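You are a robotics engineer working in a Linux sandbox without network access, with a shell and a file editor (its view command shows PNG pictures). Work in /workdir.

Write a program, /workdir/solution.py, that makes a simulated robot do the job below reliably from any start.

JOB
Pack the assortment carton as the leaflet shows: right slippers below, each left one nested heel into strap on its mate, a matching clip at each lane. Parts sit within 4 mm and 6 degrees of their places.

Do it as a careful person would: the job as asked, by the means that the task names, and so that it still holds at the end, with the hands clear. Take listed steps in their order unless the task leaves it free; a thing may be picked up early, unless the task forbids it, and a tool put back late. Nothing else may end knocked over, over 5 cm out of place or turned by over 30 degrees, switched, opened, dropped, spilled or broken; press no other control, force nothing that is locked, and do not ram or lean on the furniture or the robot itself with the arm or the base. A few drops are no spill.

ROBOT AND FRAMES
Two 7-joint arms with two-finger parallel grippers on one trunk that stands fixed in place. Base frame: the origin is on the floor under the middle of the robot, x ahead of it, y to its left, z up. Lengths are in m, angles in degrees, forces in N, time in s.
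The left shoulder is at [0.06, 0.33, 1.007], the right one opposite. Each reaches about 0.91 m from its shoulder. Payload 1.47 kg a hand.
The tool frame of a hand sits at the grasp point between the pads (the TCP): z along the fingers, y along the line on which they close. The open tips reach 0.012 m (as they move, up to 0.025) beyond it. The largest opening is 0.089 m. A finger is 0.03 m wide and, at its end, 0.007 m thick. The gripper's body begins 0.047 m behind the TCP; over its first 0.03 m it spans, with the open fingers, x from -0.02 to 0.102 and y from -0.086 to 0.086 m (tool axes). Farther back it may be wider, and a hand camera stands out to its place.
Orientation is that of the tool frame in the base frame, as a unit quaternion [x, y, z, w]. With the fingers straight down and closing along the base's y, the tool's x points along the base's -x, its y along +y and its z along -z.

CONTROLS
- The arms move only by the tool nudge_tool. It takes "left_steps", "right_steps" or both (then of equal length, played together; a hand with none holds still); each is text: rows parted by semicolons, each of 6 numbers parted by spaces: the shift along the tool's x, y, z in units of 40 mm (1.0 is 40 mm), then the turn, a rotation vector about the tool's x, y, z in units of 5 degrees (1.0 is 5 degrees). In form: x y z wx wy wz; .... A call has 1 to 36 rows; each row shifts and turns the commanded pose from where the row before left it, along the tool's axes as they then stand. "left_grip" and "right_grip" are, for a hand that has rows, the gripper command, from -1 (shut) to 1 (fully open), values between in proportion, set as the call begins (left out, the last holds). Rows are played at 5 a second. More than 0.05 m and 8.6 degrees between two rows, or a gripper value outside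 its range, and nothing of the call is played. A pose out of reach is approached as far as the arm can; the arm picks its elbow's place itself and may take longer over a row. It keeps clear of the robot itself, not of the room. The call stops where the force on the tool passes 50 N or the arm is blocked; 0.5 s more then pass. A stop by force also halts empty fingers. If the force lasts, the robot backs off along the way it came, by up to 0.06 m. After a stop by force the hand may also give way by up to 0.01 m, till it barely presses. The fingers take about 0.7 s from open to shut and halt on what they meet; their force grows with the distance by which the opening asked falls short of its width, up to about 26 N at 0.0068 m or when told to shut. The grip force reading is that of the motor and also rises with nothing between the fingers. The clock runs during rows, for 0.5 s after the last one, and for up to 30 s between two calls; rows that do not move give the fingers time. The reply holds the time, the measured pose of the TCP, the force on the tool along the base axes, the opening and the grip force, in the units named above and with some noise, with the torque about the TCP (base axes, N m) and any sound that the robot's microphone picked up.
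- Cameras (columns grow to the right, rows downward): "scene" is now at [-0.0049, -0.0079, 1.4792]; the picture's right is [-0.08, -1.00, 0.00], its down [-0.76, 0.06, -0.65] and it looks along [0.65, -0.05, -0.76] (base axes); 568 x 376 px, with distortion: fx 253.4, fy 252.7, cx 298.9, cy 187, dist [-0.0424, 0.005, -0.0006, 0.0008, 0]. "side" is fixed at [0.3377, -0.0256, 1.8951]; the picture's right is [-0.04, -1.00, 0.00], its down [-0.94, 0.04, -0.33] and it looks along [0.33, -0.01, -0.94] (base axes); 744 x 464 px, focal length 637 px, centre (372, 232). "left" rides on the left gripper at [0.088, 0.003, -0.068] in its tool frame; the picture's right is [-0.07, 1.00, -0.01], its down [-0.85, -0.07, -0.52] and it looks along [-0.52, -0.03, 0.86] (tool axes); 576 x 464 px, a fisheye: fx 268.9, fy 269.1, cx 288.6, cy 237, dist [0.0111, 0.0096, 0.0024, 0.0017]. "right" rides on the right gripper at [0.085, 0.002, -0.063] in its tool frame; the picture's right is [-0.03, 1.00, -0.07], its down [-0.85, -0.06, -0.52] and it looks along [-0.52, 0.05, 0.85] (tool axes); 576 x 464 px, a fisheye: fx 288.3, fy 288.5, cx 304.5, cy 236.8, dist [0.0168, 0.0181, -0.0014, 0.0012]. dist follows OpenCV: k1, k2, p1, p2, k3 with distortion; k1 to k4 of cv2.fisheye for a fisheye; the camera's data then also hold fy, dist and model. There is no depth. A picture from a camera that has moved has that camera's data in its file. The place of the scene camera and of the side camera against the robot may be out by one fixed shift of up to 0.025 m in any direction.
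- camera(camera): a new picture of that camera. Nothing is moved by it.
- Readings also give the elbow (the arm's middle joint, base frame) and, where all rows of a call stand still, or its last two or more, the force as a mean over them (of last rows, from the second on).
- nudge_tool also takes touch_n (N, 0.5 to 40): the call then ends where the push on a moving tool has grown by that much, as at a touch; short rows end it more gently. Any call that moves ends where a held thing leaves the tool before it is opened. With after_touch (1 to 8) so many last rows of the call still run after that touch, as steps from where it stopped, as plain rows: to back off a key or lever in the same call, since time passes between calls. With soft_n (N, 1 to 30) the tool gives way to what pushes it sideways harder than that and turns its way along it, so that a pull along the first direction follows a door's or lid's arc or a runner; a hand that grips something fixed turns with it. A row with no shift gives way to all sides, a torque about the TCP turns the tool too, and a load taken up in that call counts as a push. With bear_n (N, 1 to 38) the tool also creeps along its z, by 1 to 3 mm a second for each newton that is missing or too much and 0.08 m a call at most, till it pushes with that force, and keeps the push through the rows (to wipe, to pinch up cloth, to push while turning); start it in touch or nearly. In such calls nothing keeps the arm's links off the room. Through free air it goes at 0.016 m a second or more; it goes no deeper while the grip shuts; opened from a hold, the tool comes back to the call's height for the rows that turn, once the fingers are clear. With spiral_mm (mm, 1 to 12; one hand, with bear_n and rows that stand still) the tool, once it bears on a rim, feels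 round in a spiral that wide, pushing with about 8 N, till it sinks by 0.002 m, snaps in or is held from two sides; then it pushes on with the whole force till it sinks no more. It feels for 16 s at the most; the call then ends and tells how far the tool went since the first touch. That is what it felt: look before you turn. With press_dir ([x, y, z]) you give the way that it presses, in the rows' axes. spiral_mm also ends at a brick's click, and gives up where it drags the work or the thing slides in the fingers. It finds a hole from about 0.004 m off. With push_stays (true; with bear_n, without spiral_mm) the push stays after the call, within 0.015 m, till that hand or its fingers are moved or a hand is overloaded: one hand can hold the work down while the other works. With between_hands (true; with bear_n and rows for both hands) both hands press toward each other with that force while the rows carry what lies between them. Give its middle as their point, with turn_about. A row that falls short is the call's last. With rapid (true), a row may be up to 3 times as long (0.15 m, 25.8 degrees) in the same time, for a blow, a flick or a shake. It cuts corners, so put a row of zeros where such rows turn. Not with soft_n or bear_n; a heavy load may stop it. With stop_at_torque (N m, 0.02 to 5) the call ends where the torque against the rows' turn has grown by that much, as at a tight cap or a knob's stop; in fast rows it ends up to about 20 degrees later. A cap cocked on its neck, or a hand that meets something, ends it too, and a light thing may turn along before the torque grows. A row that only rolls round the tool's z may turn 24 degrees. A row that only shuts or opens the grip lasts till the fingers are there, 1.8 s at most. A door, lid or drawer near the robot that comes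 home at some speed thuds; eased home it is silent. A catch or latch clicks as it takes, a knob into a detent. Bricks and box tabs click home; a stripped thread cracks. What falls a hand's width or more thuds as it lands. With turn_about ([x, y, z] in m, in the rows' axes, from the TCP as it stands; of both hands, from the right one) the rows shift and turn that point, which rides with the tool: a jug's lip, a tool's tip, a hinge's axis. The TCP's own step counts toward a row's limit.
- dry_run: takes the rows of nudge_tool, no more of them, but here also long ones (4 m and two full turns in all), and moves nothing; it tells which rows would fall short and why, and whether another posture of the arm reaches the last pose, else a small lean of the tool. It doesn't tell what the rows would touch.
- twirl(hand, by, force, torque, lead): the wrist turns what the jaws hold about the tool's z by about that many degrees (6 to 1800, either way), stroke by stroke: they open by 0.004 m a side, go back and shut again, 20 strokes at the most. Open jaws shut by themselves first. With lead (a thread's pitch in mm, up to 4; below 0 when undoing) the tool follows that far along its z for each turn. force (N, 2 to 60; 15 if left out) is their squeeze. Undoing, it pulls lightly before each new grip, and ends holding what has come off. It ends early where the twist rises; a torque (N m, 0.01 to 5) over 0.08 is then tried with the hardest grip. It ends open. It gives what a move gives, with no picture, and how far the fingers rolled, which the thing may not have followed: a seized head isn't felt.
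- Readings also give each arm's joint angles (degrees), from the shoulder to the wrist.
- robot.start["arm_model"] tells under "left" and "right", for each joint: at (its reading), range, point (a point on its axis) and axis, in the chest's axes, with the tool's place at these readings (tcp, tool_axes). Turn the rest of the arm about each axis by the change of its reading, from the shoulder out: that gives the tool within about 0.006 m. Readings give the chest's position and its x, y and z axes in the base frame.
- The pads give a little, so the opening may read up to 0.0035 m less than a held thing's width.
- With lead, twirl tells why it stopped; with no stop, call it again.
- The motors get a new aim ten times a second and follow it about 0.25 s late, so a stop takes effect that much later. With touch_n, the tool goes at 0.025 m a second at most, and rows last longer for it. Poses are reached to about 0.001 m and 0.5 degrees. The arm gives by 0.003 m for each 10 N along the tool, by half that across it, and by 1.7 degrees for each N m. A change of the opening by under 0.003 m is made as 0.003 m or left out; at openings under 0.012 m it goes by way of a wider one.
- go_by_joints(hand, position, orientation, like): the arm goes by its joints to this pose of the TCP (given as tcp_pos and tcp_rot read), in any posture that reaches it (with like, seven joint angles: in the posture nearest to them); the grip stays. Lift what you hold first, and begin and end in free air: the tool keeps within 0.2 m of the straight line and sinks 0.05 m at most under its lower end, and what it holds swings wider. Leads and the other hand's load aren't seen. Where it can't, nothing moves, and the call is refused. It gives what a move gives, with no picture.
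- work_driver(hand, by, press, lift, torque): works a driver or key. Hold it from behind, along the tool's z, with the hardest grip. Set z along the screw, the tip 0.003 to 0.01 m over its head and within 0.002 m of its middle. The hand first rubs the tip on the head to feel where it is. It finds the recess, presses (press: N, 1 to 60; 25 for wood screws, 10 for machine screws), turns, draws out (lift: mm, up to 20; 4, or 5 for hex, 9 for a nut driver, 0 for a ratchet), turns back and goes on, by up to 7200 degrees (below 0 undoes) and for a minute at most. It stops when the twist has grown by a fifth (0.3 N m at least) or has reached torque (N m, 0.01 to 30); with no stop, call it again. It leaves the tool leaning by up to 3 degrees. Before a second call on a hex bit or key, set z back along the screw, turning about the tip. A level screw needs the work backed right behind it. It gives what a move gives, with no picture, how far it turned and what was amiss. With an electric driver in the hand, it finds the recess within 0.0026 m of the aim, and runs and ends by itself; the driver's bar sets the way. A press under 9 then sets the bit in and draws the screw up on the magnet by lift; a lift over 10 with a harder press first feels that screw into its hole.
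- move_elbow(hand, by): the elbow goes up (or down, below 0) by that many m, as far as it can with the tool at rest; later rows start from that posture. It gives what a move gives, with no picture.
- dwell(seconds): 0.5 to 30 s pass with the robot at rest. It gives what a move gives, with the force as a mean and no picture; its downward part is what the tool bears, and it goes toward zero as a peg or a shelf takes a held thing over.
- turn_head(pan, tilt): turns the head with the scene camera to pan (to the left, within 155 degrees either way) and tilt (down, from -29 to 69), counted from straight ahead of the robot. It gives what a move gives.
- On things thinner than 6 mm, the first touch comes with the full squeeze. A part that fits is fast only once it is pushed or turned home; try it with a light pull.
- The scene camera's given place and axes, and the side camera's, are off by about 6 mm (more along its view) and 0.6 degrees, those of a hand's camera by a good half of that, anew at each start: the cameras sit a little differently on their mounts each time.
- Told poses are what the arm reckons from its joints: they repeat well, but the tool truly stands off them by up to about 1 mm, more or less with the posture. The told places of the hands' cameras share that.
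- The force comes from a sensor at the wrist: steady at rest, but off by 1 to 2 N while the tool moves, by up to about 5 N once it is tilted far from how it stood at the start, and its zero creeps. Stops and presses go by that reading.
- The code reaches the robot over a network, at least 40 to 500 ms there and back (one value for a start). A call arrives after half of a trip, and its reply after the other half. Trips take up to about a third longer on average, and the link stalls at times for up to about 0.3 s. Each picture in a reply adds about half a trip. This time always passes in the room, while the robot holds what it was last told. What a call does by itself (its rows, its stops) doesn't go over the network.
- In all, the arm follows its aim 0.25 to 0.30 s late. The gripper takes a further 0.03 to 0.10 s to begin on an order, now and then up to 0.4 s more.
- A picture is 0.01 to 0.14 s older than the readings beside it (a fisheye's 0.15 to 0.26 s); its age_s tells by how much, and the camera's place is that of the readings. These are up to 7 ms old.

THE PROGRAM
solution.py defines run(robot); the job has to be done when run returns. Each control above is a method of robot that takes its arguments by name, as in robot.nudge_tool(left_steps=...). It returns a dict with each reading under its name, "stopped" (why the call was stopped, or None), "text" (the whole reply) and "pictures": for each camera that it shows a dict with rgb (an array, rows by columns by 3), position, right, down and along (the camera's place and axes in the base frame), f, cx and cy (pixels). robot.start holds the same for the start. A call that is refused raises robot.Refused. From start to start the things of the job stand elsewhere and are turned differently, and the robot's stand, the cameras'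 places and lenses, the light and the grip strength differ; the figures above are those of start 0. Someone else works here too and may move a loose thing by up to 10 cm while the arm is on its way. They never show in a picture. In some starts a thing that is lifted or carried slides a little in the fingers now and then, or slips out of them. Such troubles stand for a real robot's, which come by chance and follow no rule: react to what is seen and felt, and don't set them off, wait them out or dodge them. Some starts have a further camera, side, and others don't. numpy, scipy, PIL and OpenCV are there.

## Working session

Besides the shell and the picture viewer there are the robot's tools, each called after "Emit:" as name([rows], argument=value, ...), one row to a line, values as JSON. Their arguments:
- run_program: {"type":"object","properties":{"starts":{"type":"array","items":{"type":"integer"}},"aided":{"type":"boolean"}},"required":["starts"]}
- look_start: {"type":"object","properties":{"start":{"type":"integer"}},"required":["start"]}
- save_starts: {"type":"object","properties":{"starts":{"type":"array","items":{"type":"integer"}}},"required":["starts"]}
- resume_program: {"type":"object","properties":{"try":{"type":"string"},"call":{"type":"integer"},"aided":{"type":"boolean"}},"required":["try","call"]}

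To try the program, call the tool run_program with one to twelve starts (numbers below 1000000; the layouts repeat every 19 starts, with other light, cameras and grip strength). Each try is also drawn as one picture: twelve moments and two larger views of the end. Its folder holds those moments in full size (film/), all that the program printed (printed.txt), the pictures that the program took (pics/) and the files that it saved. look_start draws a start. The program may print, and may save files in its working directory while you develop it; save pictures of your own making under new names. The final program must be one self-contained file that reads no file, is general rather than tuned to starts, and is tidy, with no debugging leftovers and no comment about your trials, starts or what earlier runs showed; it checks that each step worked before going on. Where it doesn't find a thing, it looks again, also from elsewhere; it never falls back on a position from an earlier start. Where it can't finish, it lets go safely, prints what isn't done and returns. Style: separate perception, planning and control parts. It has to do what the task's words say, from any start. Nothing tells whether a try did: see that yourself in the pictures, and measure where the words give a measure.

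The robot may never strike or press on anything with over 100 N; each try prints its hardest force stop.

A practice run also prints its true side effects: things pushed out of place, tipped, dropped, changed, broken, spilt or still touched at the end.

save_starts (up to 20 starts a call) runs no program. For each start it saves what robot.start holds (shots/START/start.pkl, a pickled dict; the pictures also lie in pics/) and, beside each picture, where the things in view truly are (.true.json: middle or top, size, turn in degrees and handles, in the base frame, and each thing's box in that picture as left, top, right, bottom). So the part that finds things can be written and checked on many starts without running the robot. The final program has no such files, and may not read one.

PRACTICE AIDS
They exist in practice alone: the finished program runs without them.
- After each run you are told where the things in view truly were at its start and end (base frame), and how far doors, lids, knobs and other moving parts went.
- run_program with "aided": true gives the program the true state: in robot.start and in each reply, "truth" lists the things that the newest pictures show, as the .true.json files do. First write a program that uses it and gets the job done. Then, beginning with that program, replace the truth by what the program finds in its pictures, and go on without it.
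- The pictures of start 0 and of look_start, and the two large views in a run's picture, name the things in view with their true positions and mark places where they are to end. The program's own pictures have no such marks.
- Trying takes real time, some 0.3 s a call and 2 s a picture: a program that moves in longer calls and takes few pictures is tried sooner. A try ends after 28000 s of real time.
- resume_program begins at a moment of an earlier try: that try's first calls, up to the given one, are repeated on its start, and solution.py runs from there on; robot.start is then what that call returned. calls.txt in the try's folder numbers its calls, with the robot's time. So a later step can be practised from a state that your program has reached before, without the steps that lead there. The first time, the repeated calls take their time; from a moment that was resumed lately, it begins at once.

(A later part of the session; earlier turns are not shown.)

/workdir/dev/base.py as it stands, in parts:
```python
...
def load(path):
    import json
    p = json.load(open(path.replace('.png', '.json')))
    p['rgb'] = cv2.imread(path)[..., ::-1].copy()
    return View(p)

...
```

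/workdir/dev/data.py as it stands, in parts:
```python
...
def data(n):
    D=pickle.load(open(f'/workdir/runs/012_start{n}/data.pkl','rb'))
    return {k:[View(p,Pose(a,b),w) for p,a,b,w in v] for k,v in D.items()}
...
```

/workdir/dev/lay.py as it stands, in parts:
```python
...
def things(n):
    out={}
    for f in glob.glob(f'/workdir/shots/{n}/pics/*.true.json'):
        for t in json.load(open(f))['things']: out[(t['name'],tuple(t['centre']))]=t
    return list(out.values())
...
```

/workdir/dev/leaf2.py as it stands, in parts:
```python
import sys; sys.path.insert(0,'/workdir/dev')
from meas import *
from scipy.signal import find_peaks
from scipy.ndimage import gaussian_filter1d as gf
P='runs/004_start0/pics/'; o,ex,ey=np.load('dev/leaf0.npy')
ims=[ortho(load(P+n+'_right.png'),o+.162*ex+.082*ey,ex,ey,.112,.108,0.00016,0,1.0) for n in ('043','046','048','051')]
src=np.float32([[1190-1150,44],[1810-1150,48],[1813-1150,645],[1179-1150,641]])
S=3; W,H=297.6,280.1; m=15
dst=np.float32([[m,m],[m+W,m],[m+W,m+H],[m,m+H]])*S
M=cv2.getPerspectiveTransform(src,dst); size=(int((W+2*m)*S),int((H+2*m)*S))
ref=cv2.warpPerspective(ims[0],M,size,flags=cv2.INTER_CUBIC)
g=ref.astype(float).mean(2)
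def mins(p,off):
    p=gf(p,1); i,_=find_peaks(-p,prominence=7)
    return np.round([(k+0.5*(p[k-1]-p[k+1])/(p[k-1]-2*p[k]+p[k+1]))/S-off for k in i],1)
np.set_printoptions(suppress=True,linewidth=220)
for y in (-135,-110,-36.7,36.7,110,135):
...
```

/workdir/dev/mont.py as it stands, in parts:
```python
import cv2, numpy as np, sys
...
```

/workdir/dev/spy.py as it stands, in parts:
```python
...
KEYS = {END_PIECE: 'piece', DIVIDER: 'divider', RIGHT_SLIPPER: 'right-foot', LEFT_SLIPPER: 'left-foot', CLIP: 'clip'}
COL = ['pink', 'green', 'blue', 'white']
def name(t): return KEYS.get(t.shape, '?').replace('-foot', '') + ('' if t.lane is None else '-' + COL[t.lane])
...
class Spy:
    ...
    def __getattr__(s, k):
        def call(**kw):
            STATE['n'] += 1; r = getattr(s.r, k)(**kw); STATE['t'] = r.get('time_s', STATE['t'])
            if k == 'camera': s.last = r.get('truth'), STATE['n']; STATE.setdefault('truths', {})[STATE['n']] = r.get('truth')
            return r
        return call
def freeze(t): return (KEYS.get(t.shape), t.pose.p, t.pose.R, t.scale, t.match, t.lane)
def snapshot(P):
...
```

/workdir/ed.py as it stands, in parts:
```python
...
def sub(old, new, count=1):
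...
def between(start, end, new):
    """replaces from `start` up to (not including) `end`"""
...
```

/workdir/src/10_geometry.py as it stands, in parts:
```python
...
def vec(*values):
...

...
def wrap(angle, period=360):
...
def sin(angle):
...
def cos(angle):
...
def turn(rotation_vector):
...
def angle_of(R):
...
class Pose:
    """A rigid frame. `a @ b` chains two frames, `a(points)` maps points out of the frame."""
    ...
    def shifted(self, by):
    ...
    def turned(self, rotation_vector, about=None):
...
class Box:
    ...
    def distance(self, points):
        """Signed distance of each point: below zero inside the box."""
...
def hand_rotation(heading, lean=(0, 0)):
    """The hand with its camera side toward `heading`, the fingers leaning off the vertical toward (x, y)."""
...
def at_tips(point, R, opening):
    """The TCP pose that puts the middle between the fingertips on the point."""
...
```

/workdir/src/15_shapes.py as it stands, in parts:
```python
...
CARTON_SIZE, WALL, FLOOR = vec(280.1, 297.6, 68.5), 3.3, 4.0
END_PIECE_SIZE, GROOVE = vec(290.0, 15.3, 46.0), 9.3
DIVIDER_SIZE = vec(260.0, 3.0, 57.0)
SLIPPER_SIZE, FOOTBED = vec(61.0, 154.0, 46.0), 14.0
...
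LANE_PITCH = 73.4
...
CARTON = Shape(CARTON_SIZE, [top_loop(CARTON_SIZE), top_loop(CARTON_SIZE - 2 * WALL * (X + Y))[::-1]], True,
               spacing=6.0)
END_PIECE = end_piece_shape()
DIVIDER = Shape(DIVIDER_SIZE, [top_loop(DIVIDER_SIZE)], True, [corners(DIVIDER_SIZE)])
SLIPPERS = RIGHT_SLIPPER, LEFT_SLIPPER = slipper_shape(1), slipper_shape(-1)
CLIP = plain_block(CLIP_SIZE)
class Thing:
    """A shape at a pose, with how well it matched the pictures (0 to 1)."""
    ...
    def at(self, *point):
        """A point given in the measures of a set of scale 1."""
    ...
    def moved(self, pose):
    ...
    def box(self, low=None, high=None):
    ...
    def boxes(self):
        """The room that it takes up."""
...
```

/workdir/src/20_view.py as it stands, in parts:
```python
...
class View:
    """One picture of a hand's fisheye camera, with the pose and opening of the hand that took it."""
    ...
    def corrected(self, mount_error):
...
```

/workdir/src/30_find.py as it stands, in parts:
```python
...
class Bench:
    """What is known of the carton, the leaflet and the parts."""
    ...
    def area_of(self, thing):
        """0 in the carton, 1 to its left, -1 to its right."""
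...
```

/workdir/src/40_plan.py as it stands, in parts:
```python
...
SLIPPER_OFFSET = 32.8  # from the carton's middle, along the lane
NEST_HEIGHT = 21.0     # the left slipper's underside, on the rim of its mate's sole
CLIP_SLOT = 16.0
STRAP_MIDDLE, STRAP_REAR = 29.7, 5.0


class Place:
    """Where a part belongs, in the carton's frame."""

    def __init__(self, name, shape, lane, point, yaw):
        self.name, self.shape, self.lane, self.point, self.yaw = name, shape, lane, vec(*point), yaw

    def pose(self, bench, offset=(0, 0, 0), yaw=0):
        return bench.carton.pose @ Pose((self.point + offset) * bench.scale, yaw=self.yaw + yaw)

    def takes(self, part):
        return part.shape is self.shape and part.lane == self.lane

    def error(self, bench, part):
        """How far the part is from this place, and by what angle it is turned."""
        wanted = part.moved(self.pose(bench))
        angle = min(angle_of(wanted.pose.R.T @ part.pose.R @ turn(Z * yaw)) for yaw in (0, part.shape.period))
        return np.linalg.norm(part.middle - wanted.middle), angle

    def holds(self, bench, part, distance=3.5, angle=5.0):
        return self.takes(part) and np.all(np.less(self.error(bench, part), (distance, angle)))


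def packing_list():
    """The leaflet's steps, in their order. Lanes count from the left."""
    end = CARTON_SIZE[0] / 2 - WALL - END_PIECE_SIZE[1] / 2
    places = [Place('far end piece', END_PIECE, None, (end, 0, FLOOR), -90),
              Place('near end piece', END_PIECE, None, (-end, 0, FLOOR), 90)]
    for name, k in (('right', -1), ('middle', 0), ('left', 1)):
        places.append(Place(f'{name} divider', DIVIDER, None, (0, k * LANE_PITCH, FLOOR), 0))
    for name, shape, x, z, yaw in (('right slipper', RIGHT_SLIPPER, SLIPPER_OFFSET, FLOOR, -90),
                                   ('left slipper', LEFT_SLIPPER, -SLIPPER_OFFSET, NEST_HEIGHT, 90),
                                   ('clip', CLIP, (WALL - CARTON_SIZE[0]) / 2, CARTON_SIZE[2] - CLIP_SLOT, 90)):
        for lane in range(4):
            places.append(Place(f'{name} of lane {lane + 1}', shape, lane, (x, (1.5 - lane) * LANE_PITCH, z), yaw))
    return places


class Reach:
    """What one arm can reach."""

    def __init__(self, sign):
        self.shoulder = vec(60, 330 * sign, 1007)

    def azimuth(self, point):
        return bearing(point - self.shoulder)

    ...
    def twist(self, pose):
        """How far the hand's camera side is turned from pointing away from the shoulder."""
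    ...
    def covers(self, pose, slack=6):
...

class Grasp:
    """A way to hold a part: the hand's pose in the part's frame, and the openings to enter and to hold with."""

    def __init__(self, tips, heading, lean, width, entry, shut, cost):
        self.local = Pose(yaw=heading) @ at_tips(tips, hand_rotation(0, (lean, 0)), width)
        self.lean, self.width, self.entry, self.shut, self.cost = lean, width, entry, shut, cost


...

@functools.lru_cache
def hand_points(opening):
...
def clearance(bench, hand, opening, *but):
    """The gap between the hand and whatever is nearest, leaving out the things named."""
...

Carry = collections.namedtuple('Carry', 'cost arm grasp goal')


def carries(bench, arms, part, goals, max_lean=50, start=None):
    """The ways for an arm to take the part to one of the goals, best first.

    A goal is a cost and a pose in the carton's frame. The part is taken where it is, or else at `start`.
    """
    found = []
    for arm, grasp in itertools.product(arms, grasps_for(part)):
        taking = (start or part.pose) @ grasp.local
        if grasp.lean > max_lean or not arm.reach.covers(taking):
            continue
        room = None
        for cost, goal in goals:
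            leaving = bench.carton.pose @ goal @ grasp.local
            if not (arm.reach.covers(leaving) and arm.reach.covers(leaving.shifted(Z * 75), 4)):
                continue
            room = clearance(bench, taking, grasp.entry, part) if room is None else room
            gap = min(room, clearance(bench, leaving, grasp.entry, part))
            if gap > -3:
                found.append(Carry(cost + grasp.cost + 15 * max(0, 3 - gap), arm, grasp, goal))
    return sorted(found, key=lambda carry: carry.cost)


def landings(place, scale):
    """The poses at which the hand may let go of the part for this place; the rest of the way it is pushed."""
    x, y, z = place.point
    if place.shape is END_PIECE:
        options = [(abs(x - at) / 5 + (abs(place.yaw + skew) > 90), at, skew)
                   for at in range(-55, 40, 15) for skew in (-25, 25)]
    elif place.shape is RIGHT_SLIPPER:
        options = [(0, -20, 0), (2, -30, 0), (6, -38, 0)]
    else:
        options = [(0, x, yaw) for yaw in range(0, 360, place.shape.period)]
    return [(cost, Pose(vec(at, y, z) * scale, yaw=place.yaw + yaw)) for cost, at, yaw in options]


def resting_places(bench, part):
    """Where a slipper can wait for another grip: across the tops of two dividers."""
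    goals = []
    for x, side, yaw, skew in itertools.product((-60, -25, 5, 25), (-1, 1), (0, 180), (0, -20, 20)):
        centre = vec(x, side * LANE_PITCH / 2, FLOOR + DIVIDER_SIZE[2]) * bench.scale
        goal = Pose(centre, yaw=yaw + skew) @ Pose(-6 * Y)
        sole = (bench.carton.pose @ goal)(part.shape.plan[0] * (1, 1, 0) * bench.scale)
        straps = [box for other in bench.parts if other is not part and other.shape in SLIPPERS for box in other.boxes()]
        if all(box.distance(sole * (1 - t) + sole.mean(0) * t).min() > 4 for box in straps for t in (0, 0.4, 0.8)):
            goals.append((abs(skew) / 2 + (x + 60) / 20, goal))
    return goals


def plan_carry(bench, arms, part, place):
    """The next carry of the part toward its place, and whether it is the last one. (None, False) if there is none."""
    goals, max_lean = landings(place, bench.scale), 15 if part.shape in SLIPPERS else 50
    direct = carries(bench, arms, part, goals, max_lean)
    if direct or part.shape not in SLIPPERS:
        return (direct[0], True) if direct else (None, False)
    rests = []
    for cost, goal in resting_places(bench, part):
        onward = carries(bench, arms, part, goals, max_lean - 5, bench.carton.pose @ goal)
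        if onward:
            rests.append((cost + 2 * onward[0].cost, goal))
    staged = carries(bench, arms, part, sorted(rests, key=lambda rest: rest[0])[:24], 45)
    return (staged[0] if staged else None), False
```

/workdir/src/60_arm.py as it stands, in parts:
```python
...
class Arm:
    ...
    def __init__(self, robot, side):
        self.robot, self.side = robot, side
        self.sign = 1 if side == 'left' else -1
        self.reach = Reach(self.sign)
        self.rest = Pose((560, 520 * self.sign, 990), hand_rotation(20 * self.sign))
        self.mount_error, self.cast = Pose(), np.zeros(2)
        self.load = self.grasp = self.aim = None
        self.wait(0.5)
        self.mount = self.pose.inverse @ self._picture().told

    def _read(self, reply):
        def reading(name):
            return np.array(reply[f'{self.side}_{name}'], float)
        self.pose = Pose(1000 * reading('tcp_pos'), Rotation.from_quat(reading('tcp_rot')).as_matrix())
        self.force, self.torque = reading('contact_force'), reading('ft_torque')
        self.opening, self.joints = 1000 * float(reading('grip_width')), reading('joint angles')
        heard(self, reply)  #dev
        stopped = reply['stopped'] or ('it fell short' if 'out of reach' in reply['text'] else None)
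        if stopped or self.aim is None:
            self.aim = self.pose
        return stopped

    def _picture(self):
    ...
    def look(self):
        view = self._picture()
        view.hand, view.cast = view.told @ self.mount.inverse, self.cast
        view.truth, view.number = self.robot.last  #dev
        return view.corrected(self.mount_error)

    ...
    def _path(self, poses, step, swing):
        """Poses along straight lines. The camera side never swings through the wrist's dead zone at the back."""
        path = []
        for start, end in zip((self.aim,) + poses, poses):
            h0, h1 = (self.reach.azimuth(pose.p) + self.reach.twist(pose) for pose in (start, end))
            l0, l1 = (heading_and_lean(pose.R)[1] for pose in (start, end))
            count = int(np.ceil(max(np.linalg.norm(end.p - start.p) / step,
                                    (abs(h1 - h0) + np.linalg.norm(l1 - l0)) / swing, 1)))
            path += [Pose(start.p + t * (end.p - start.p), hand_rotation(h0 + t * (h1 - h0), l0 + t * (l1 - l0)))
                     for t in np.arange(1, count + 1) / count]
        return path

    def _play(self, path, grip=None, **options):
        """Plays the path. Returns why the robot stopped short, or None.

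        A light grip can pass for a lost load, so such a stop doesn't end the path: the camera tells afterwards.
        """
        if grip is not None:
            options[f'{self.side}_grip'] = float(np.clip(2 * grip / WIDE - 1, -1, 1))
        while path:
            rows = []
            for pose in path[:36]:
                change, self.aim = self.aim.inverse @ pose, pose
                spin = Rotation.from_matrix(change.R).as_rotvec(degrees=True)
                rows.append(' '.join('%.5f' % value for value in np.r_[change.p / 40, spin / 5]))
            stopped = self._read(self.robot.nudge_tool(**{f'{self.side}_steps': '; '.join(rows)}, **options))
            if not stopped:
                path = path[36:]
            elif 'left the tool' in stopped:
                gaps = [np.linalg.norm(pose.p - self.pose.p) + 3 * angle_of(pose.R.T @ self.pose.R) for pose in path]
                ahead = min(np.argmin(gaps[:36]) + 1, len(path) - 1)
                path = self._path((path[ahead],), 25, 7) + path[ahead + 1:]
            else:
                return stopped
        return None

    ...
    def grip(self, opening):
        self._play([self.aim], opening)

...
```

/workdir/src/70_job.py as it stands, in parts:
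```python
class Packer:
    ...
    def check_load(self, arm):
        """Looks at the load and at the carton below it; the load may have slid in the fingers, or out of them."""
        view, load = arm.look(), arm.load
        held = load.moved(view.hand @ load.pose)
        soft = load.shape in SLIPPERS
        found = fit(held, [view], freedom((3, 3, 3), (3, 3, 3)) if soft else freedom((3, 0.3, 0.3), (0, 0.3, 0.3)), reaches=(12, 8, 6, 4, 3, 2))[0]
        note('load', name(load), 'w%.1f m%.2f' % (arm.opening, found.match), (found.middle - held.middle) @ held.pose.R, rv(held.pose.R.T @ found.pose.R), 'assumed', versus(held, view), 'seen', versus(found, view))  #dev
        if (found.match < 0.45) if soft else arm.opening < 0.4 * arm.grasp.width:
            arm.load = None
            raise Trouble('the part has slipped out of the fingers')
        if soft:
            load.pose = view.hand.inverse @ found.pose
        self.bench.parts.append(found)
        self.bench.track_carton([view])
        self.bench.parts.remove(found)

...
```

```bash
cd /workdir && ./lg 17 200 | grep -v 'track' | sed 's/stopped in row [0-9]* (left hand): the held thing//' | head -40
```

```text
75|146 R 0 0 41 43.6 43.2/4 43.2/5 42.8/4 42.8/4 T[1. -1.5 -1.2] y1.1 t0
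89|166 MISS None [1.5 -2.8 -4.6] [-28. 35. 34. 104. -26. 49. 20.]
91|172 MISS None [1.3 -0. -3.8] [-28. 35. 35. 105. -26. 48. 19.]
94|179 R 0 0 0 38.0 35.2/25 35.2/24 12.4/26 12.8/27 T[1.3 4.7 22.5] y1.3 t57
96|182 felt [0.1 -0.1 -28.8] [0. 0.2 0.1] 1 True
105|194 felt [-0.3 0.2 -2.8] [0. 0.3 -0.1] 1 False
110|200 STOP  left the tool; the comman w43.6 [0.3 -0.2 -0.5] [-21. 35. 31. 104. -34. 51. 28.]
116|215 R 0 -8 44 46.8 45.6/4 45.6/4 43.6/0 43.6/0 T[-0.9 13.4 -24.5] y1.3 t0
118|218 felt [0.3 -1.9 -17.3] [0.1 0.2 -0.1] 1 True
136|250 R 0 5 0 38.4 36.4/23 36.0/24 36.0/23 36.0/23 T[1.8 -1.8 -0.9] y1.2 t2
138|254 felt [0.6 0.4 -2.3] [0.4 -0.1 -0.3] 1 True
146|266 felt [-0.7 -1.3 -1.3] [-0.2 -0.1 -0. ] 0 False
156|288 R 40 15 46 47.6 46.8/3 46.8/2 46.8/3 46.8/2 T[1.3 -3.8 0.4] y0.4 t1
162|297 MISS None [-0.3 -1.2 -1.9] [-54. 20. 56. 141. 8. -13. -8.]
164|299 MISS None [-0.6 -1. -2.1] [-53. 28. 52. 146. 5. -23. -12.]
165|302 felt [-0.4 -0.5 -2.4] [-0.5 0.1 -0. ] 0 False
172|317 MISS None [-0.7 -0.8 -2. ] [-44. 32. 46. 139. 10. -22. -16.]
175|324 R 40 15 42 45.6 43.6/5 43.6/4 43.6/4 43.6/5 T[3. -5.2 -1.5] y1.2 t2
176|326 felt [-0.1 -0.3 -3.2] [-0.4 -0. -0.1] 0 False
181|332 MISS None [-0.2 -1.2 -2.3] [-53. 20. 55. 141. 6. -13. -6.]
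183|334 MISS None [0.1 -0.6 -2.4] [-52. 27. 50. 147. 3. -23. -9.]
184|338 felt [-0.4 -0.5 -3.1] [-0.5 -0.1 -0.1] 0 False
191|353 MISS None [-0.2 -0.9 -3. ] [-46. 33. 48. 140. 11. -22. -18.]
194|360 R 40 15 0 38.0 36.0/23 36.0/22 36.0/23 36.0/23 T[3.4 -5.3 -1.7] y1.5 t4
195|362 felt [0.3 0.3 -4. ] [-0.7 -0. -0.1] 0 False
200|369 MISS None [0. -0.9 -3.3] [-31. 14. 36. 140. 13. -13. -9.]
202|371 MISS None [-0.3 -0.7 -3.3] [-32. 21. 36. 146. 9. -24. -10.]
203|374 felt [-0.3 -0.8 -3.7] [-0.6 -0.2 0. ] 0 False
210|389 MISS None [-0.2 -0.7 -3.6] [-31. 28. 36. 139. 18. -24. -20.]
213|395 R 40 8 46 47.2 46.4/4 46.4/3 46.4/2 46.4/2 T[2.9 -3.1 -1.9] y1.2 t1
214|398 felt [-0.3 -0.4 -4.3] [-0.5 -0. -0.1] 0 False
217|402 MISS None [-0.5 -1.3 -4.2] [-42. 22. 44. 148. 11. -24. -14.]
219|404 MISS None [-0.7 -1.5 -3.7] [-33. 14. 37. 141. 9. -13. -6.]
221|406 MISS None [0.2 -0.2 -4. ] [-33. 21. 35. 147. 7. -24. -8.]
223|411 felt [0.2 -0.7 -9.3] [-0.1 0.1 0.1] 1 True
233|432 R 40 8 42 42.0 42.0/0 42.0/0 42.0/0 42.0/0 T[34.5 47.6 -23.7] y-0.9 t0
235|435 felt [6.6 2.1 -8.4] [-0.2 0.1 -0.1] 1 True
253|470 R 40 8 0 38.4 35.6/27 35.2/26 35.2/26 35.2/25 T[2.4 -3.7 -1. ] y2.0 t3
255|474 felt [1.5 -0.3 -2.7] [-0. -0.3 -0. ] 1 True
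273|507 R 40 0 46 48.0 46.4/1 47.6/4 46.4/2 46.8/2 T[0.7 -0.8 0.6] y0.8 t3
```

```bash
cd /workdir && cat dev/data.py | head -40; grep -n "def loadv" -A12 dev/slipfit.py; ls runs/015_start19/pics | sed -n '1,6p;60,64p'; cat runs/015_start19/pics/$(ls runs/015_start19/pics | sed -n '61p') | tr -d ' \n' | cut -c1-500
```

```text
import sys,pickle,glob,json; sys.path.insert(0,'/workdir/dev')
from mont import mont
for f in sorted(glob.glob('/workdir/src/*.py')): exec(compile(open(f).read(),f,'exec'))
from lay import things
np.set_printoptions(suppress=True,linewidth=200,precision=2)
STARTS=[2,11,18,1,12,14,17]
def data(n):
    D=pickle.load(open(f'/workdir/runs/012_start{n}/data.pkl','rb'))
    return {k:[View(p,Pose(a,b),w) for p,a,b,w in v] for k,v in D.items()}
def bgr(v,g=0.8): return np.ascontiguousarray((255*(np.clip(v.image,0,255)[...,::-1]/255)**g).astype(np.uint8))
def save(ims,cols,scale=1,name='a'): cv2.imwrite(f'/workdir/v/{name}.png',mont(ims,cols,scale))
def draw(im,v,t,col=(0,0,255),screens=(),k=1):
    P,_,_=t.shape.edges(t.pose.inverse(v.pose.p)/t.scale); P=t.pose(P*t.scale); P=P[v.shows(P,screens)]
    for q in v.project(P): cv2.circle(im,tuple((((q+.5)*k-.5)*16).astype(int)),8,col,-1,cv2.LINE_AA,4)
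def rv(R): return Rotation.from_matrix(R).as_rotvec(degrees=True)
def cal(n):
    C=pickle.load(open('/workdir/dev/cal.pkl','rb')); D=data(n)
    return {s:Thing(CARTON,Pose(*C[n,s][:2]),C[n,s][2]) for s in ('left','right') if (n,s) in C},{k:[v.corrected(Pose(*C[n,k[0]][3:])) for v in V] for k,V in D.items() if (n,k[0]) in C}
def crop(v,ts,c=None,r=150,k=2,screens=(),g=.8):
    im=cv2.resize(bgr(v,g),None,fx=k,fy=k,interpolation=cv2.INTER_CUBIC)
    for t in ts: draw(im,v,t,k=k,screens=screens)
    q=v.project(ts[0].at(0,0,ts[0].shape.size[2]*.7) if c is None else c)*k
    return cv2.getRectSubPix(im,(int(2*r*k),int(2*r*k)),tuple(np.round(q)+.5))
NAMES={END_PIECE:'piece',DIVIDER:'divider',RIGHT_SLIPPER:'right-foot',LEFT_SLIPPER:'left-foot',CLIP:'clip'}
def judge(f,T):
    key='slipper' if 'foot' in NAMES[f.shape] else NAMES[f.shape]; c=f.at(0,0,f.shape.size[2]/2)
    t=min([t for t in T if key in t['name']],key=lambda t:np.linalg.norm(vec(*t['centre'])*1e3-c),default=None)
    if t is None or np.linalg.norm(vec(*t['centre'])*1e3-c)>25: return None,'?%.2f(%d,%d)'%(f.match,c[0],c[1])
    e=(c-vec(*t['centre'])*1e3)@f.pose.R
    return t,'%.2f[%.1f %.1f %.1f|%.1f]%s'%(f.match,*e,wrap(f.pose.yaw-t['yaw'],f.shape.period),'' if NAMES[f.shape] in t['name'] else 'FOOT')
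exec(open('/workdir/dev/spy.py').read().replace("open('log.txt', 'w')","sys.stdout"))
6:def loadv(f,err,mount,w=89):
7-    p=json.load(open(f.replace('.png','.json'))); p['rgb']=cv2.imread(f)[...,::-1].copy(); u=View(p,None,w); u.hand=u.told@mount.inverse; return u.corrected(err)
8-V=[loadv(f,err,mount) for f in sorted(glob.glob('../runs/004_start2/pics/*_right.png'))[1:25]]
9-def setp(x):
10-    M.SOLE=x[:32].reshape(16,2); M.SOLE_WALL=x[32:44].reshape(4,3); M.STRAP=x[44:].reshape(3,7,3); return M.slipper_shape(1)
11-x0=np.r_[np.ravel(SOLE),np.ravel(SOLE_WALL),np.ravel(STRAP)]; x=x0.copy()
12-allp=lambda s: np.concatenate(list(s.solids))
13-t=Thing(RIGHT_SLIPPER,Pose((507,-512,739.5),yaw=-17),1.028)
14-from scipy.spatial import cKDTree
15-for it in range(5):
16-    t.shape=setp(x); t,_=fit(t,V,ON_LEVEL); A=allp(t.shape)
17-    J=np.stack([(allp(setp(x+e*.01))-A)/.01 for e in np.eye(len(x))],-1); tree=cKDTree(A); rows=[];er=[];W=[]
18-    sil=copy.copy(t); sil.shape=copy.copy(t.shape); sil.shape.creases=t.shape.creases[::2]
000_left.json
000_left.png
000_right.json
000_right.png
000_scene.json
000_scene.png
083_right.png
094_right.json
094_right.png
096_right.json
096_right.png
{"position":[0.71,-0.0503,0.9906],"right":[-0.0642,-0.998,-0.0047],"down":[-0.9848,0.0625,0.1623],"along":[-0.1617,0.015,-0.9868],"f":295.3,"cx":301.7,"cy":244.7,"fy":295.6,"dist":[-0.0098,-0.006,-0.0015,0.0006],"model":"fisheye","age_s":0.214}
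```

```bash
cd /workdir && python - <<'EOF'
from ed import *
sub("""        stopped = reply['stopped'] or ('it fell short' if 'out of reach' in reply['text'] else None)
        if stopped or self.aim is None:
            self.aim = self.pose
        return stopped
""", """        return reply['stopped'] or ('it fell short' if 'out of reach' in reply['text'] else None)
""")
sub("        self.load = self.grasp = self.aim = None\n", "        self.load = self.grasp = None\n")
sub("zip((self.aim,) + poses, poses):", "zip((self.pose,) + poses, poses):")
sub("""            for pose in path[:36]:
                change, self.aim = self.aim.inverse @ pose, pose
""", """            for before, after in zip([self.pose] + path, path[:36]):
                change = before.inverse @ after
""")
sub("self._play([self.aim], opening)", "self._play([self.pose], opening)")
sub("        self.aim = self.pose\n", "")
sub("self.force, self.torque = reading('contact_force'), reading('ft_torque')", "self.force, self.squeeze = reading('contact_force'), float(reading('grasp_force'))")
sub("""        view.truth, view.number = self.robot.last  #dev
        return view.corrected(self.mount_error)""", """        keep(self, view)  #dev
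        return view.corrected(self.mount_error)""")
sub("""            if k == 'camera': s.last = r.get('truth'), STATE['n']; STATE.setdefault('truths', {})[STATE['n']] = r.get('truth')
""", """            if k == 'camera': s.last = r
""")
sub("def freeze(t):", """VIEWS = None
def keep(arm, view):
    global VIEWS
    r = arm.robot.last; view.truth, view.number = r.get('truth'), STATE['n']; VIEWS = VIEWS or open('views.pkl', 'wb')
    p = dict(r['pictures'][arm.side]); p['rgb'] = cv2.imencode('.jpg', np.asarray(p['rgb'], np.uint8), [cv2.IMWRITE_JPEG_QUALITY, 93, cv2.IMWRITE_JPEG_SAMPLING_FACTOR, cv2.IMWRITE_JPEG_SAMPLING_FACTOR_444])[1]
    pickle.dump((STATE['n'], p, view.hand.p, view.hand.R, view.opening, arm.mount_error.p, arm.mount_error.R, view.cast, view.truth, arm.load and freeze(arm.load)), VIEWS); VIEWS.flush()
def thaw_thing(f):
    t = Thing({v: k for k, v in KEYS.items()}.get(f[0], CARTON), Pose(f[1], f[2]), f[3], f[4]); t.lane = f[5]; return t
def freeze(t):""")
between("class Grasp:", "@functools.lru_cache", '''Grasp = collections.namedtuple('Grasp', 'local lean entry shut cost')
Grasp.__doc__ = """A way to hold a part: the hand's pose in the part's frame, the openings to enter and to hold with."""


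def plate_grasps(part):
    """Across the thickness of an end piece, a divider or a clip, leaning along its length."""
    _, width, height = part.shape.size * part.scale
    for heading, lean in itertools.product((0, 180), range(0, 31 if part.shape is END_PIECE else 51, 5)):
        rise = 15 * sin(lean)
        if part.shape is END_PIECE:
            options = [(along, height - 23, lean + abs(along)) for along in (0, -25, 25)]
        elif part.shape is DIVIDER:
            options = [(along + 8, height - 20, abs(lean - 35) - along) for along in (0, -20, -40)]
        else:
            options = [(rise * 0.6, max(height - depth, 4 + rise), lean + 2 * (15 - depth)) for depth in (15, 10)]
        for along, level, cost in options:
            local = Pose(yaw=heading) @ at_tips(vec(along, 0, level), hand_rotation(0, (lean, 0)), width)
            yield Grasp(local, lean, max(width + 9, 15), 0, cost)


def strap_grasps(part):
    """Over the strap from front to rear, leaning sideways. The strap slopes, so a pitch toward the heel helps."""
    scale, slant = part.scale, -1 if part.shape is RIGHT_SLIPPER else 1
    for heading, lean, (pitch, cost) in itertools.product((0, 180), range(0, 56, 5), ((10, 0), (5, 2), (0, 10))):
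        R = turn(Z * slant) @ turn(-X * pitch) @ turn(Z * heading) @ hand_rotation(0, (lean, 0))
        tips = vec(11 * min(1, lean / 25) * cos(heading), STRAP_MIDDLE * scale - 0.15 * pitch,
                   (FOOTBED + 2.5) * scale + 15 * sin(lean) + 31 * sin(pitch))
        yield Grasp(at_tips(tips, R, 48), lean, 62 * scale, 43.5 * scale, lean + cost)


def grasps_for(part):
    return strap_grasps(part) if part.shape in SLIPPERS else plate_grasps(part)


''')
sub("arm.opening < 0.4 * arm.grasp.width", "arm.opening < 0.4 * load.shape.size[1]")
sub("[:24], 45)", "[:24], 55)")
EOF
sed -i '1,2d' dev/thaw.py
cat >> dev/data.py <<'EOF'

def views_of(run):
    f=open(glob.glob(f'/workdir/runs/{run}/views.pkl')[0],'rb'); V={}
    while True:
        try: n,p,a,b,w,c,d,cast,truth,load=pickle.load(f)
        except Exception: return V
        p['rgb']=cv2.imdecode(p['rgb'],1); v=View(p,Pose(a,b),w); v.cast,v.truth,v.number,v.load=cast,truth,n,load and thaw_thing(load); V[n]=v.corrected(Pose(c,d))
def bench_of(run,n):
    S=pickle.load(open(f'/workdir/runs/{run}/state.pkl','rb'))['snaps']; S=S[max(k for k in S if k<=n)]
    b=Bench(thaw_thing(S['carton'])); b.parts=[thaw_thing(f) for f in S['parts']]; b.lane_tints=S['tints']; p,R,lo,hi=S['leaflet']; b.leaflet=Box(Pose(p,R),lo,hi); return b
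EOF
cat dev/lay.py | head -20; cd dev; python - <<'EOF'
from data import *
print([ (t['name'],t.get('centre')) for t in things(3) if 'slipper' not in t['name'] and 'clip' not in t['name']][:9])
for r in ('015_start1','015_start3','015_start4','015_start19','013_start17'):
    b=bench_of(r,99); print(b.carton.pose.p,'%.1f'%b.carton.pose.yaw,b.leaflet.pose.p,b.leaflet.pose.R[:,2],b.leaflet.pose.R[:,0])
EOF
```

```text
import sys,json,glob; sys.path.insert(0,'/workdir/dev')
import numpy as np
from scipy.spatial.transform import Rotation as Rot
def things(n):
    out={}
    for f in glob.glob(f'/workdir/shots/{n}/pics/*.true.json'):
        for t in json.load(open(f))['things']: out[(t['name'],tuple(t['centre']))]=t
    return list(out.values())
def slack(p,z,S):
    d=p-0.247*z-S; a=d@z; r=np.linalg.norm(d-a*z); return 0.649-np.hypot(a,r-0.076)
if __name__=='__main__':
  for n in range(19):
    o=[]
    for t in things(n):
        c=np.array(t['centre']); c[2]=t['foot_top_z'][0]; S=np.array([.06,.33*np.sign(c[1]),1.007]); Y=Rot.from_euler('z',t['yaw'],degrees=True).as_matrix()
        if t['tilt']: o.append('TILT '+t['name'])
        if 'slipper' in t['name'] or 'clip' in t['name']:
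            sl='slipper' in t['name']; u=Y[:,0]*np.sign(Y[:,0]@(c-S))
            for a in range(0,56,5):
                s,k=np.sin(np.radians(a)),np.cos(np.radians(a)); z=u*s-[0,0,k]
[('slotted end piece', [0.708, -0.299, 0.771]), ('slotted end piece', [0.639, -0.34, 0.771]), ('card divider', [0.745, 0.164, 0.781]), ('card divider', [0.748, 0.138, 0.781]), ('card divider', [0.751, 0.112, 0.781])]
[685.7 -69.5 735.6] -5.1 [ 971.9 -235.2  799.5] [-0.8 -0.   0.6] [ 0. -1. -0.]
[686.5 -94.4 748.5] -5.9 [ 957.7 -264.2  814.3] [-0.8  0.1  0.6] [-0.1 -1.  -0. ]
[695.1 -26.2 745.5] 0.3 [ 971.7 -142.9  811.8] [-0.9 -0.1  0.5] [ 0.2 -1.  -0. ]
[689.7 -48.2 735.9] -1.4 [ 896.5 -188.9  803.4] [-0.8  0.1  0.6] [-0.2 -1.  -0. ]
[ 710.9 -106.9  734.2] -7.6 [ 911.6 -254.   800.4] [-0.8  0.3  0.5] [-0.3 -1.   0. ]
```

```bash
cd /workdir/dev && cat > fake.py <<'EOF'
from data import *
class A:
    def __init__(s,sign): s.sign=sign; s.reach=Reach(sign); s.side='left' if sign>0 else 'right'
ARMS=[A(-1),A(1)]
def fake(n):
    T=things(n); e=[t for t in T if 'piece' in t['name']]; d=[t for t in T if 'divider' in t['name']]
    s=max(e[0]['size'])/0.290; table=e[0]['centre'][2]*1e3-23*s
    y=500*(max(t['centre'][1] for t in e)+min(t['centre'][1] for t in d))
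    b=Bench(Thing(CARTON,Pose((698,y,table)),s)); b.leaflet=Box(Pose((940,y-150,table+66),np.c_[vec(0,-1,0),vec(.55,0,.835),vec(-.835,0,.55)]),(-390,-75,-12),(68,270,2))
    for t in T:
        for shape,k in KEYS.items():
            if k in t['name']:
                p=Thing(shape,Pose(vec(*t['centre'])*1e3-Z*shape.size[2]*s/2,yaw=t['yaw']),s,1); p.lane=next((i for i,c in enumerate(COL) if c in t['name']),None); b.parts.append(p)
    return b
if __name__=='__main__':
  for n in map(int,sys.argv[1:]):
    b=fake(n); out=[]; done=[]
    for place in packing_list():
        c=[p for p in b.parts if place.takes(p) and p not in done]
        if not c: continue
        part=min(c,key=lambda p:place.error(b,p)[0]); done.append(part)
        if part.shape in SLIPPERS or part.shape is CLIP:
            carry,last=plan_carry(b,ARMS,part,place)
            if not carry: out.append('NONE %s%s y%d'%(name(part),part.pose.p[:2].round(),part.pose.yaw))
            elif carry.grasp.lean>=45 or carry.cost>70: out.append('%s l%d c%d'%(name(part),carry.grasp.lean,carry.cost))
        part.pose=place.pose(b)
    print(n,'%.3f'%b.scale,*out,sep=' | ')
EOF
time (python fake.py 0 1 2 3 4 5 6 7 8 9 > /tmp/a & python fake.py 10 11 12 13 14 15 16 17 18 > /tmp/b; wait); cat /tmp/a /tmp/b
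```

```text
0 | 1.000
1 | 0.983 | right-green l55 c85
2 | 1.028 | NONE right-white[ 925. -391.] y-33
3 | 0.983 | right-blue l45 c49
4 | 0.986 | right-blue l45 c63
5 | 1.003
6 | 1.007 | right-blue l55 c57
7 | 1.024
8 | 1.024
9 | 0.983
10 | 0.993
11 | 0.972 | NONE right-blue[ 915. -463.] y-35
12 | 0.990 | clip-pink l50 c58
13 | 1.041 | right-white l55 c55
14 | 1.014
15 | 1.045 | left-white l45 c48
16 | 1.031
17 | 0.990 | right-green l45 c53 | right-white l45 c45
18 | 1.003 | NONE right-white[ 917. -412.] y-46 | left-white l45 c48
real	2m6.823s
user	3m56.108s
sys	0m0.088s
```

```bash
cd /workdir
python - <<'EOF'
from ed import *
between("class Place:", "class Reach:", '''class Place:
    """Where a part belongs, in the carton's frame, and the places that must be filled before it."""

    def __init__(self, name, shape, lane, point, yaw, needs=()):
        self.name, self.shape, self.lane, self.needs = name, shape, lane, needs
        self.point, self.yaw = vec(*point), yaw

    def pose(self, bench, offset=(0, 0, 0), yaw=0):
        return bench.carton.pose @ Pose((self.point + offset) * bench.scale, yaw=self.yaw + yaw)

    def takes(self, part):
        return part.shape is self.shape and part.lane == self.lane

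    def error(self, bench, part):
        """How far the part is from this place, and by what angle it is turned."""
        wanted = part.moved(self.pose(bench))
        angle = min(angle_of(wanted.pose.R.T @ part.pose.R @ turn(Z * yaw)) for yaw in (0, part.shape.period))
        return np.linalg.norm(part.middle - wanted.middle), angle

    def holds(self, bench, part, tolerance):
        return self.takes(part) and np.all(np.less(self.error(bench, part), tolerance))

    def filled(self, bench, tolerance):
        return any(self.holds(bench, part, tolerance) for part in bench.parts)


def packing_list():
    """The leaflet's steps, in their order. Lanes count from the left."""
    end, wall = CARTON_SIZE[0] / 2 - WALL - END_PIECE_SIZE[1] / 2, (WALL - CARTON_SIZE[0]) / 2
    ends = [Place(f'{name} end piece', END_PIECE, None, (k * end, 0, FLOOR), -90 * k)
            for name, k in (('far', 1), ('near', -1))]
    dividers = [Place(f'{name} divider', DIVIDER, None, (0, k * LANE_PITCH, FLOOR), 0, ends)
                for name, k in (('right', -1), ('middle', 0), ('left', 1))]
    rights, lefts, clips = [], [], []
    for lane in range(4):
        y, label = (1.5 - lane) * LANE_PITCH, f'of lane {lane + 1}'
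        rights.append(Place(f'right slipper {label}', RIGHT_SLIPPER, lane, (SLIPPER_OFFSET, y, FLOOR), -90, dividers))
        lefts.append(Place(f'left slipper {label}', LEFT_SLIPPER, lane, (-SLIPPER_OFFSET, y, NEST), 90, rights[-1:]))
        clips.append(Place(f'clip {label}', CLIP, lane, (wall, y, CARTON_SIZE[2] - CLIP_SLOT), 90))
    return ends + dividers + rights + lefts + clips


''')
sub("NEST_HEIGHT = 21.0     #", "NEST = 21.0            #")
sub("STRAP_MIDDLE, STRAP_REAR = 29.7, 5.0\n", "STRAP_MIDDLE, STRAP_REAR = 29.7, 3.4\nNEATLY, WELL_ENOUGH, AS_ASKED, ROUGHLY = (2.3, 3.5), (3.2, 5), (4, 6), (14, 14)  # tolerances: distance and angle\n")
between("def strap_grasps(part):", "def grasps_for", '''def strap_grasp(part, heading, lean, pitch, skew=0, inset=11):
    """Over the strap from front to rear, leaning sideways. The strap slopes, so a pitch toward the heel helps."""
    scale, slant = part.scale, -1 if part.shape is RIGHT_SLIPPER else 1
    R = turn(Z * (slant + skew)) @ turn(-X * pitch) @ turn(Z * heading) @ hand_rotation(0, (lean, 0))
    tips = vec(inset * min(1, lean / 25) * cos(heading), STRAP_MIDDLE * scale - 0.15 * pitch,
               (FOOTBED + 2.5) * scale + 15 * sin(lean) + 31 * sin(pitch))
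    cost = lean + (10 - pitch) ** 2 / 10 + abs(skew) - inset + 11
    return Grasp(at_tips(tips, R, 48), lean, (62 + 0.9 * abs(skew)) * scale, 43.5 * scale, cost)


''')
between("def grasps_for(part):", "@functools", '''def grasps_for(part):
    if part.shape in SLIPPERS:
        return [strap_grasp(part, *way) for way in itertools.product((0, 180), range(0, 46, 5), (10, 5, 0))]
    return list(plate_grasps(part))


''')
between("Carry = collections", "def landings", '''Carry = collections.namedtuple('Carry', 'cost arm grasp goal')


def carries(bench, arms, part, grasps, goals, lift=75, start=None):
    """The ways for an arm to take the part to one of the goals, best first.

    A goal is a cost and a pose in the carton's frame. The part is taken where it is, or else at `start`.
    """
    found = []
    for arm, grasp in sorted(itertools.product(arms, grasps), key=lambda way: way[1].cost):
        taking = (start or part.pose) @ grasp.local
        if not arm.reach.covers(taking) or any(carry.cost < grasp.cost - 12 for carry in found):
            continue
        room = None
        for cost, goal in goals:
            leaving = bench.carton.pose @ goal @ grasp.local
            if not (arm.reach.covers(leaving) and arm.reach.covers(leaving.shifted(Z * lift), 4)):
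                continue
            room = clearance(bench, taking, grasp.entry, part) if room is None else room
            gap = min(room, clearance(bench, leaving, grasp.entry, part)) if room > -3 else room
            if gap > -3:
                strain = sum(max(0, abs(arm.reach.twist(pose)) - 90) / 10 for pose in (taking, leaving))
                found.append(Carry(cost + grasp.cost + strain + 15 * max(0, 3 - gap), arm, grasp, goal))
    return sorted(found, key=lambda carry: carry.cost)


''')
between("def resting_places", "", '''def sole_gap(bench, part, pose, others):
    """The gap between a slipper's sole at this pose and the other things."""
    rim = pose(part.shape.plan[0][::3] * (1, 1, 0.2) * bench.scale)
    sole = np.concatenate([rim * (1 - t) + rim.mean(0) * t for t in (0, 0.4, 0.8)])
    return min([box.distance(sole).min() for other in others if other is not part for box in other.boxes()], default=99)


def resting_places(bench, part):
    """Where a slipper can wait for another grip: across the tops of two dividers."""
    goals, slippers = [], [other for other in bench.parts if other.shape in SLIPPERS and not bench.area_of(other)]
    for x, side, yaw, skew in itertools.product((-60, -25, 5, 25), (-1, 1), (0, 180), (0, -20, 20)):
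        centre = vec(x, side * LANE_PITCH / 2, FLOOR + DIVIDER_SIZE[2]) * bench.scale
        goal = Pose(centre, yaw=yaw + skew) @ Pose(-6 * Y)
        if sole_gap(bench, part, bench.carton.pose @ goal, slippers) > 5:
            goals.append((abs(skew) / 2 + (x + 60) / 20, goal))
    return goals


def direct_carries(bench, arms, part, place, start=None):
    """Only a nearly upright hand has room to lay a slipper into its lane."""
    grasps = [grasp for grasp in grasps_for(part) if grasp.lean <= 15 or part.shape not in SLIPPERS]
    found = carries(bench, arms, part, grasps, landings(place, bench.scale), start=start)
    return [carry for carry in found if carry.cost < 50 or part.shape not in SLIPPERS]


def staging_carries(bench, arms, part, place):
    """Ways to lay a slipper where it can be taken anew for a direct carry."""
    rests = []
    for cost, goal in resting_places(bench, part):
        onward = direct_carries(bench, arms, part, place, bench.carton.pose @ goal)
        if onward:
            rests.append((cost + 2 * onward[0].cost, goal))
    return carries(bench, arms, part, grasps_for(part), sorted(rests, key=lambda rest: rest[0])[:24])


def drags(bench, arm, part):
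    """Ways to draw a far slipper over the table, nearer and more crosswise, by what can be reached of its strap."""
    grasps = [strap_grasp(part, *way)
              for way in itertools.product((0, 180), range(30, 61, 5), (5,), (0, -10, 10, -20, 20, -30, 30), (8, -4))]
    strap, goals = part.at(0, STRAP_MIDDLE, 0), []
    askew = wrap(arm.reach.azimuth(strap) - part.pose.yaw, 180)
    for pull, aside, share in itertools.product((20, 40, 60), (0, -20, 20), (0.5, 1)):
        shift = turn(Z * arm.reach.azimuth(strap)) @ vec(-pull, aside, 0)
        pose = part.pose.turned(Z * askew * share, strap).shifted(shift)
        cost = abs(askew) * (1 - share) + abs(aside) / 4 + 60 - pull
        crowding = 6 * max(0, 4 - sole_gap(bench, part, pose, bench.parts + [bench.carton]))
        goals.append((cost + crowding, bench.carton.pose.inverse @ pose))
    return carries(bench, [arm], part, grasps, goals, lift=0)
''')
EOF
cd dev; python - <<'EOF'
s=open('fake.py').read()
s=s.replace("""            carry,last=plan_carry(b,ARMS,part,place)
""","""            for k in range(4):
                carry=next(iter(direct_carries(b,ARMS,part,place) or (staging_carries(b,ARMS,part,place) if part.shape in SLIPPERS else [])),None)
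                if carry or part.shape is CLIP: break
                d=drags(b,ARMS[b.area_of(part)>0],part)
                if not d: break
                d=d[0]; g=b.carton.pose@d.goal; out.append('drag %s l%d e%d c%d %s %d'%(name(part),d.grasp.lean,d.grasp.entry,d.cost,(g.p-part.pose.p)[:2].round(),wrap(g.yaw-part.pose.yaw))); part.pose=g
            if carry and carry.goal.p[2]>56: out.append('s')
""")
open('fake.py','w').write(s)
EOF
time (python fake.py 1 2 6 > /tmp/a & python fake.py 11 13 18 > /tmp/b; wait); cat /tmp/a /tmp/b
```

```text
1 | 0.983 | drag right-green l45 e69 c60 [-41.  -5.] 41 | s
2 | 1.028 | NONE right-white[ 925. -391.] y-33 | s
6 | 1.007 | s | drag right-blue l45 e71 c80 [-24.   9.] -29 | s | s | s
11 | 0.972 | s | drag right-blue l50 e69 c77 [-47.   2.] 27 | s | s
13 | 1.041 | s | drag right-white l45 e73 c60 [-48.   5.] 23 | s | s | s
18 | 1.003 | drag right-white l55 e89 c90 [-40.  -5.] 42 | s | s | left-white l45 c48
real	0m44.613s
user	1m16.098s
sys	0m0.088s
```

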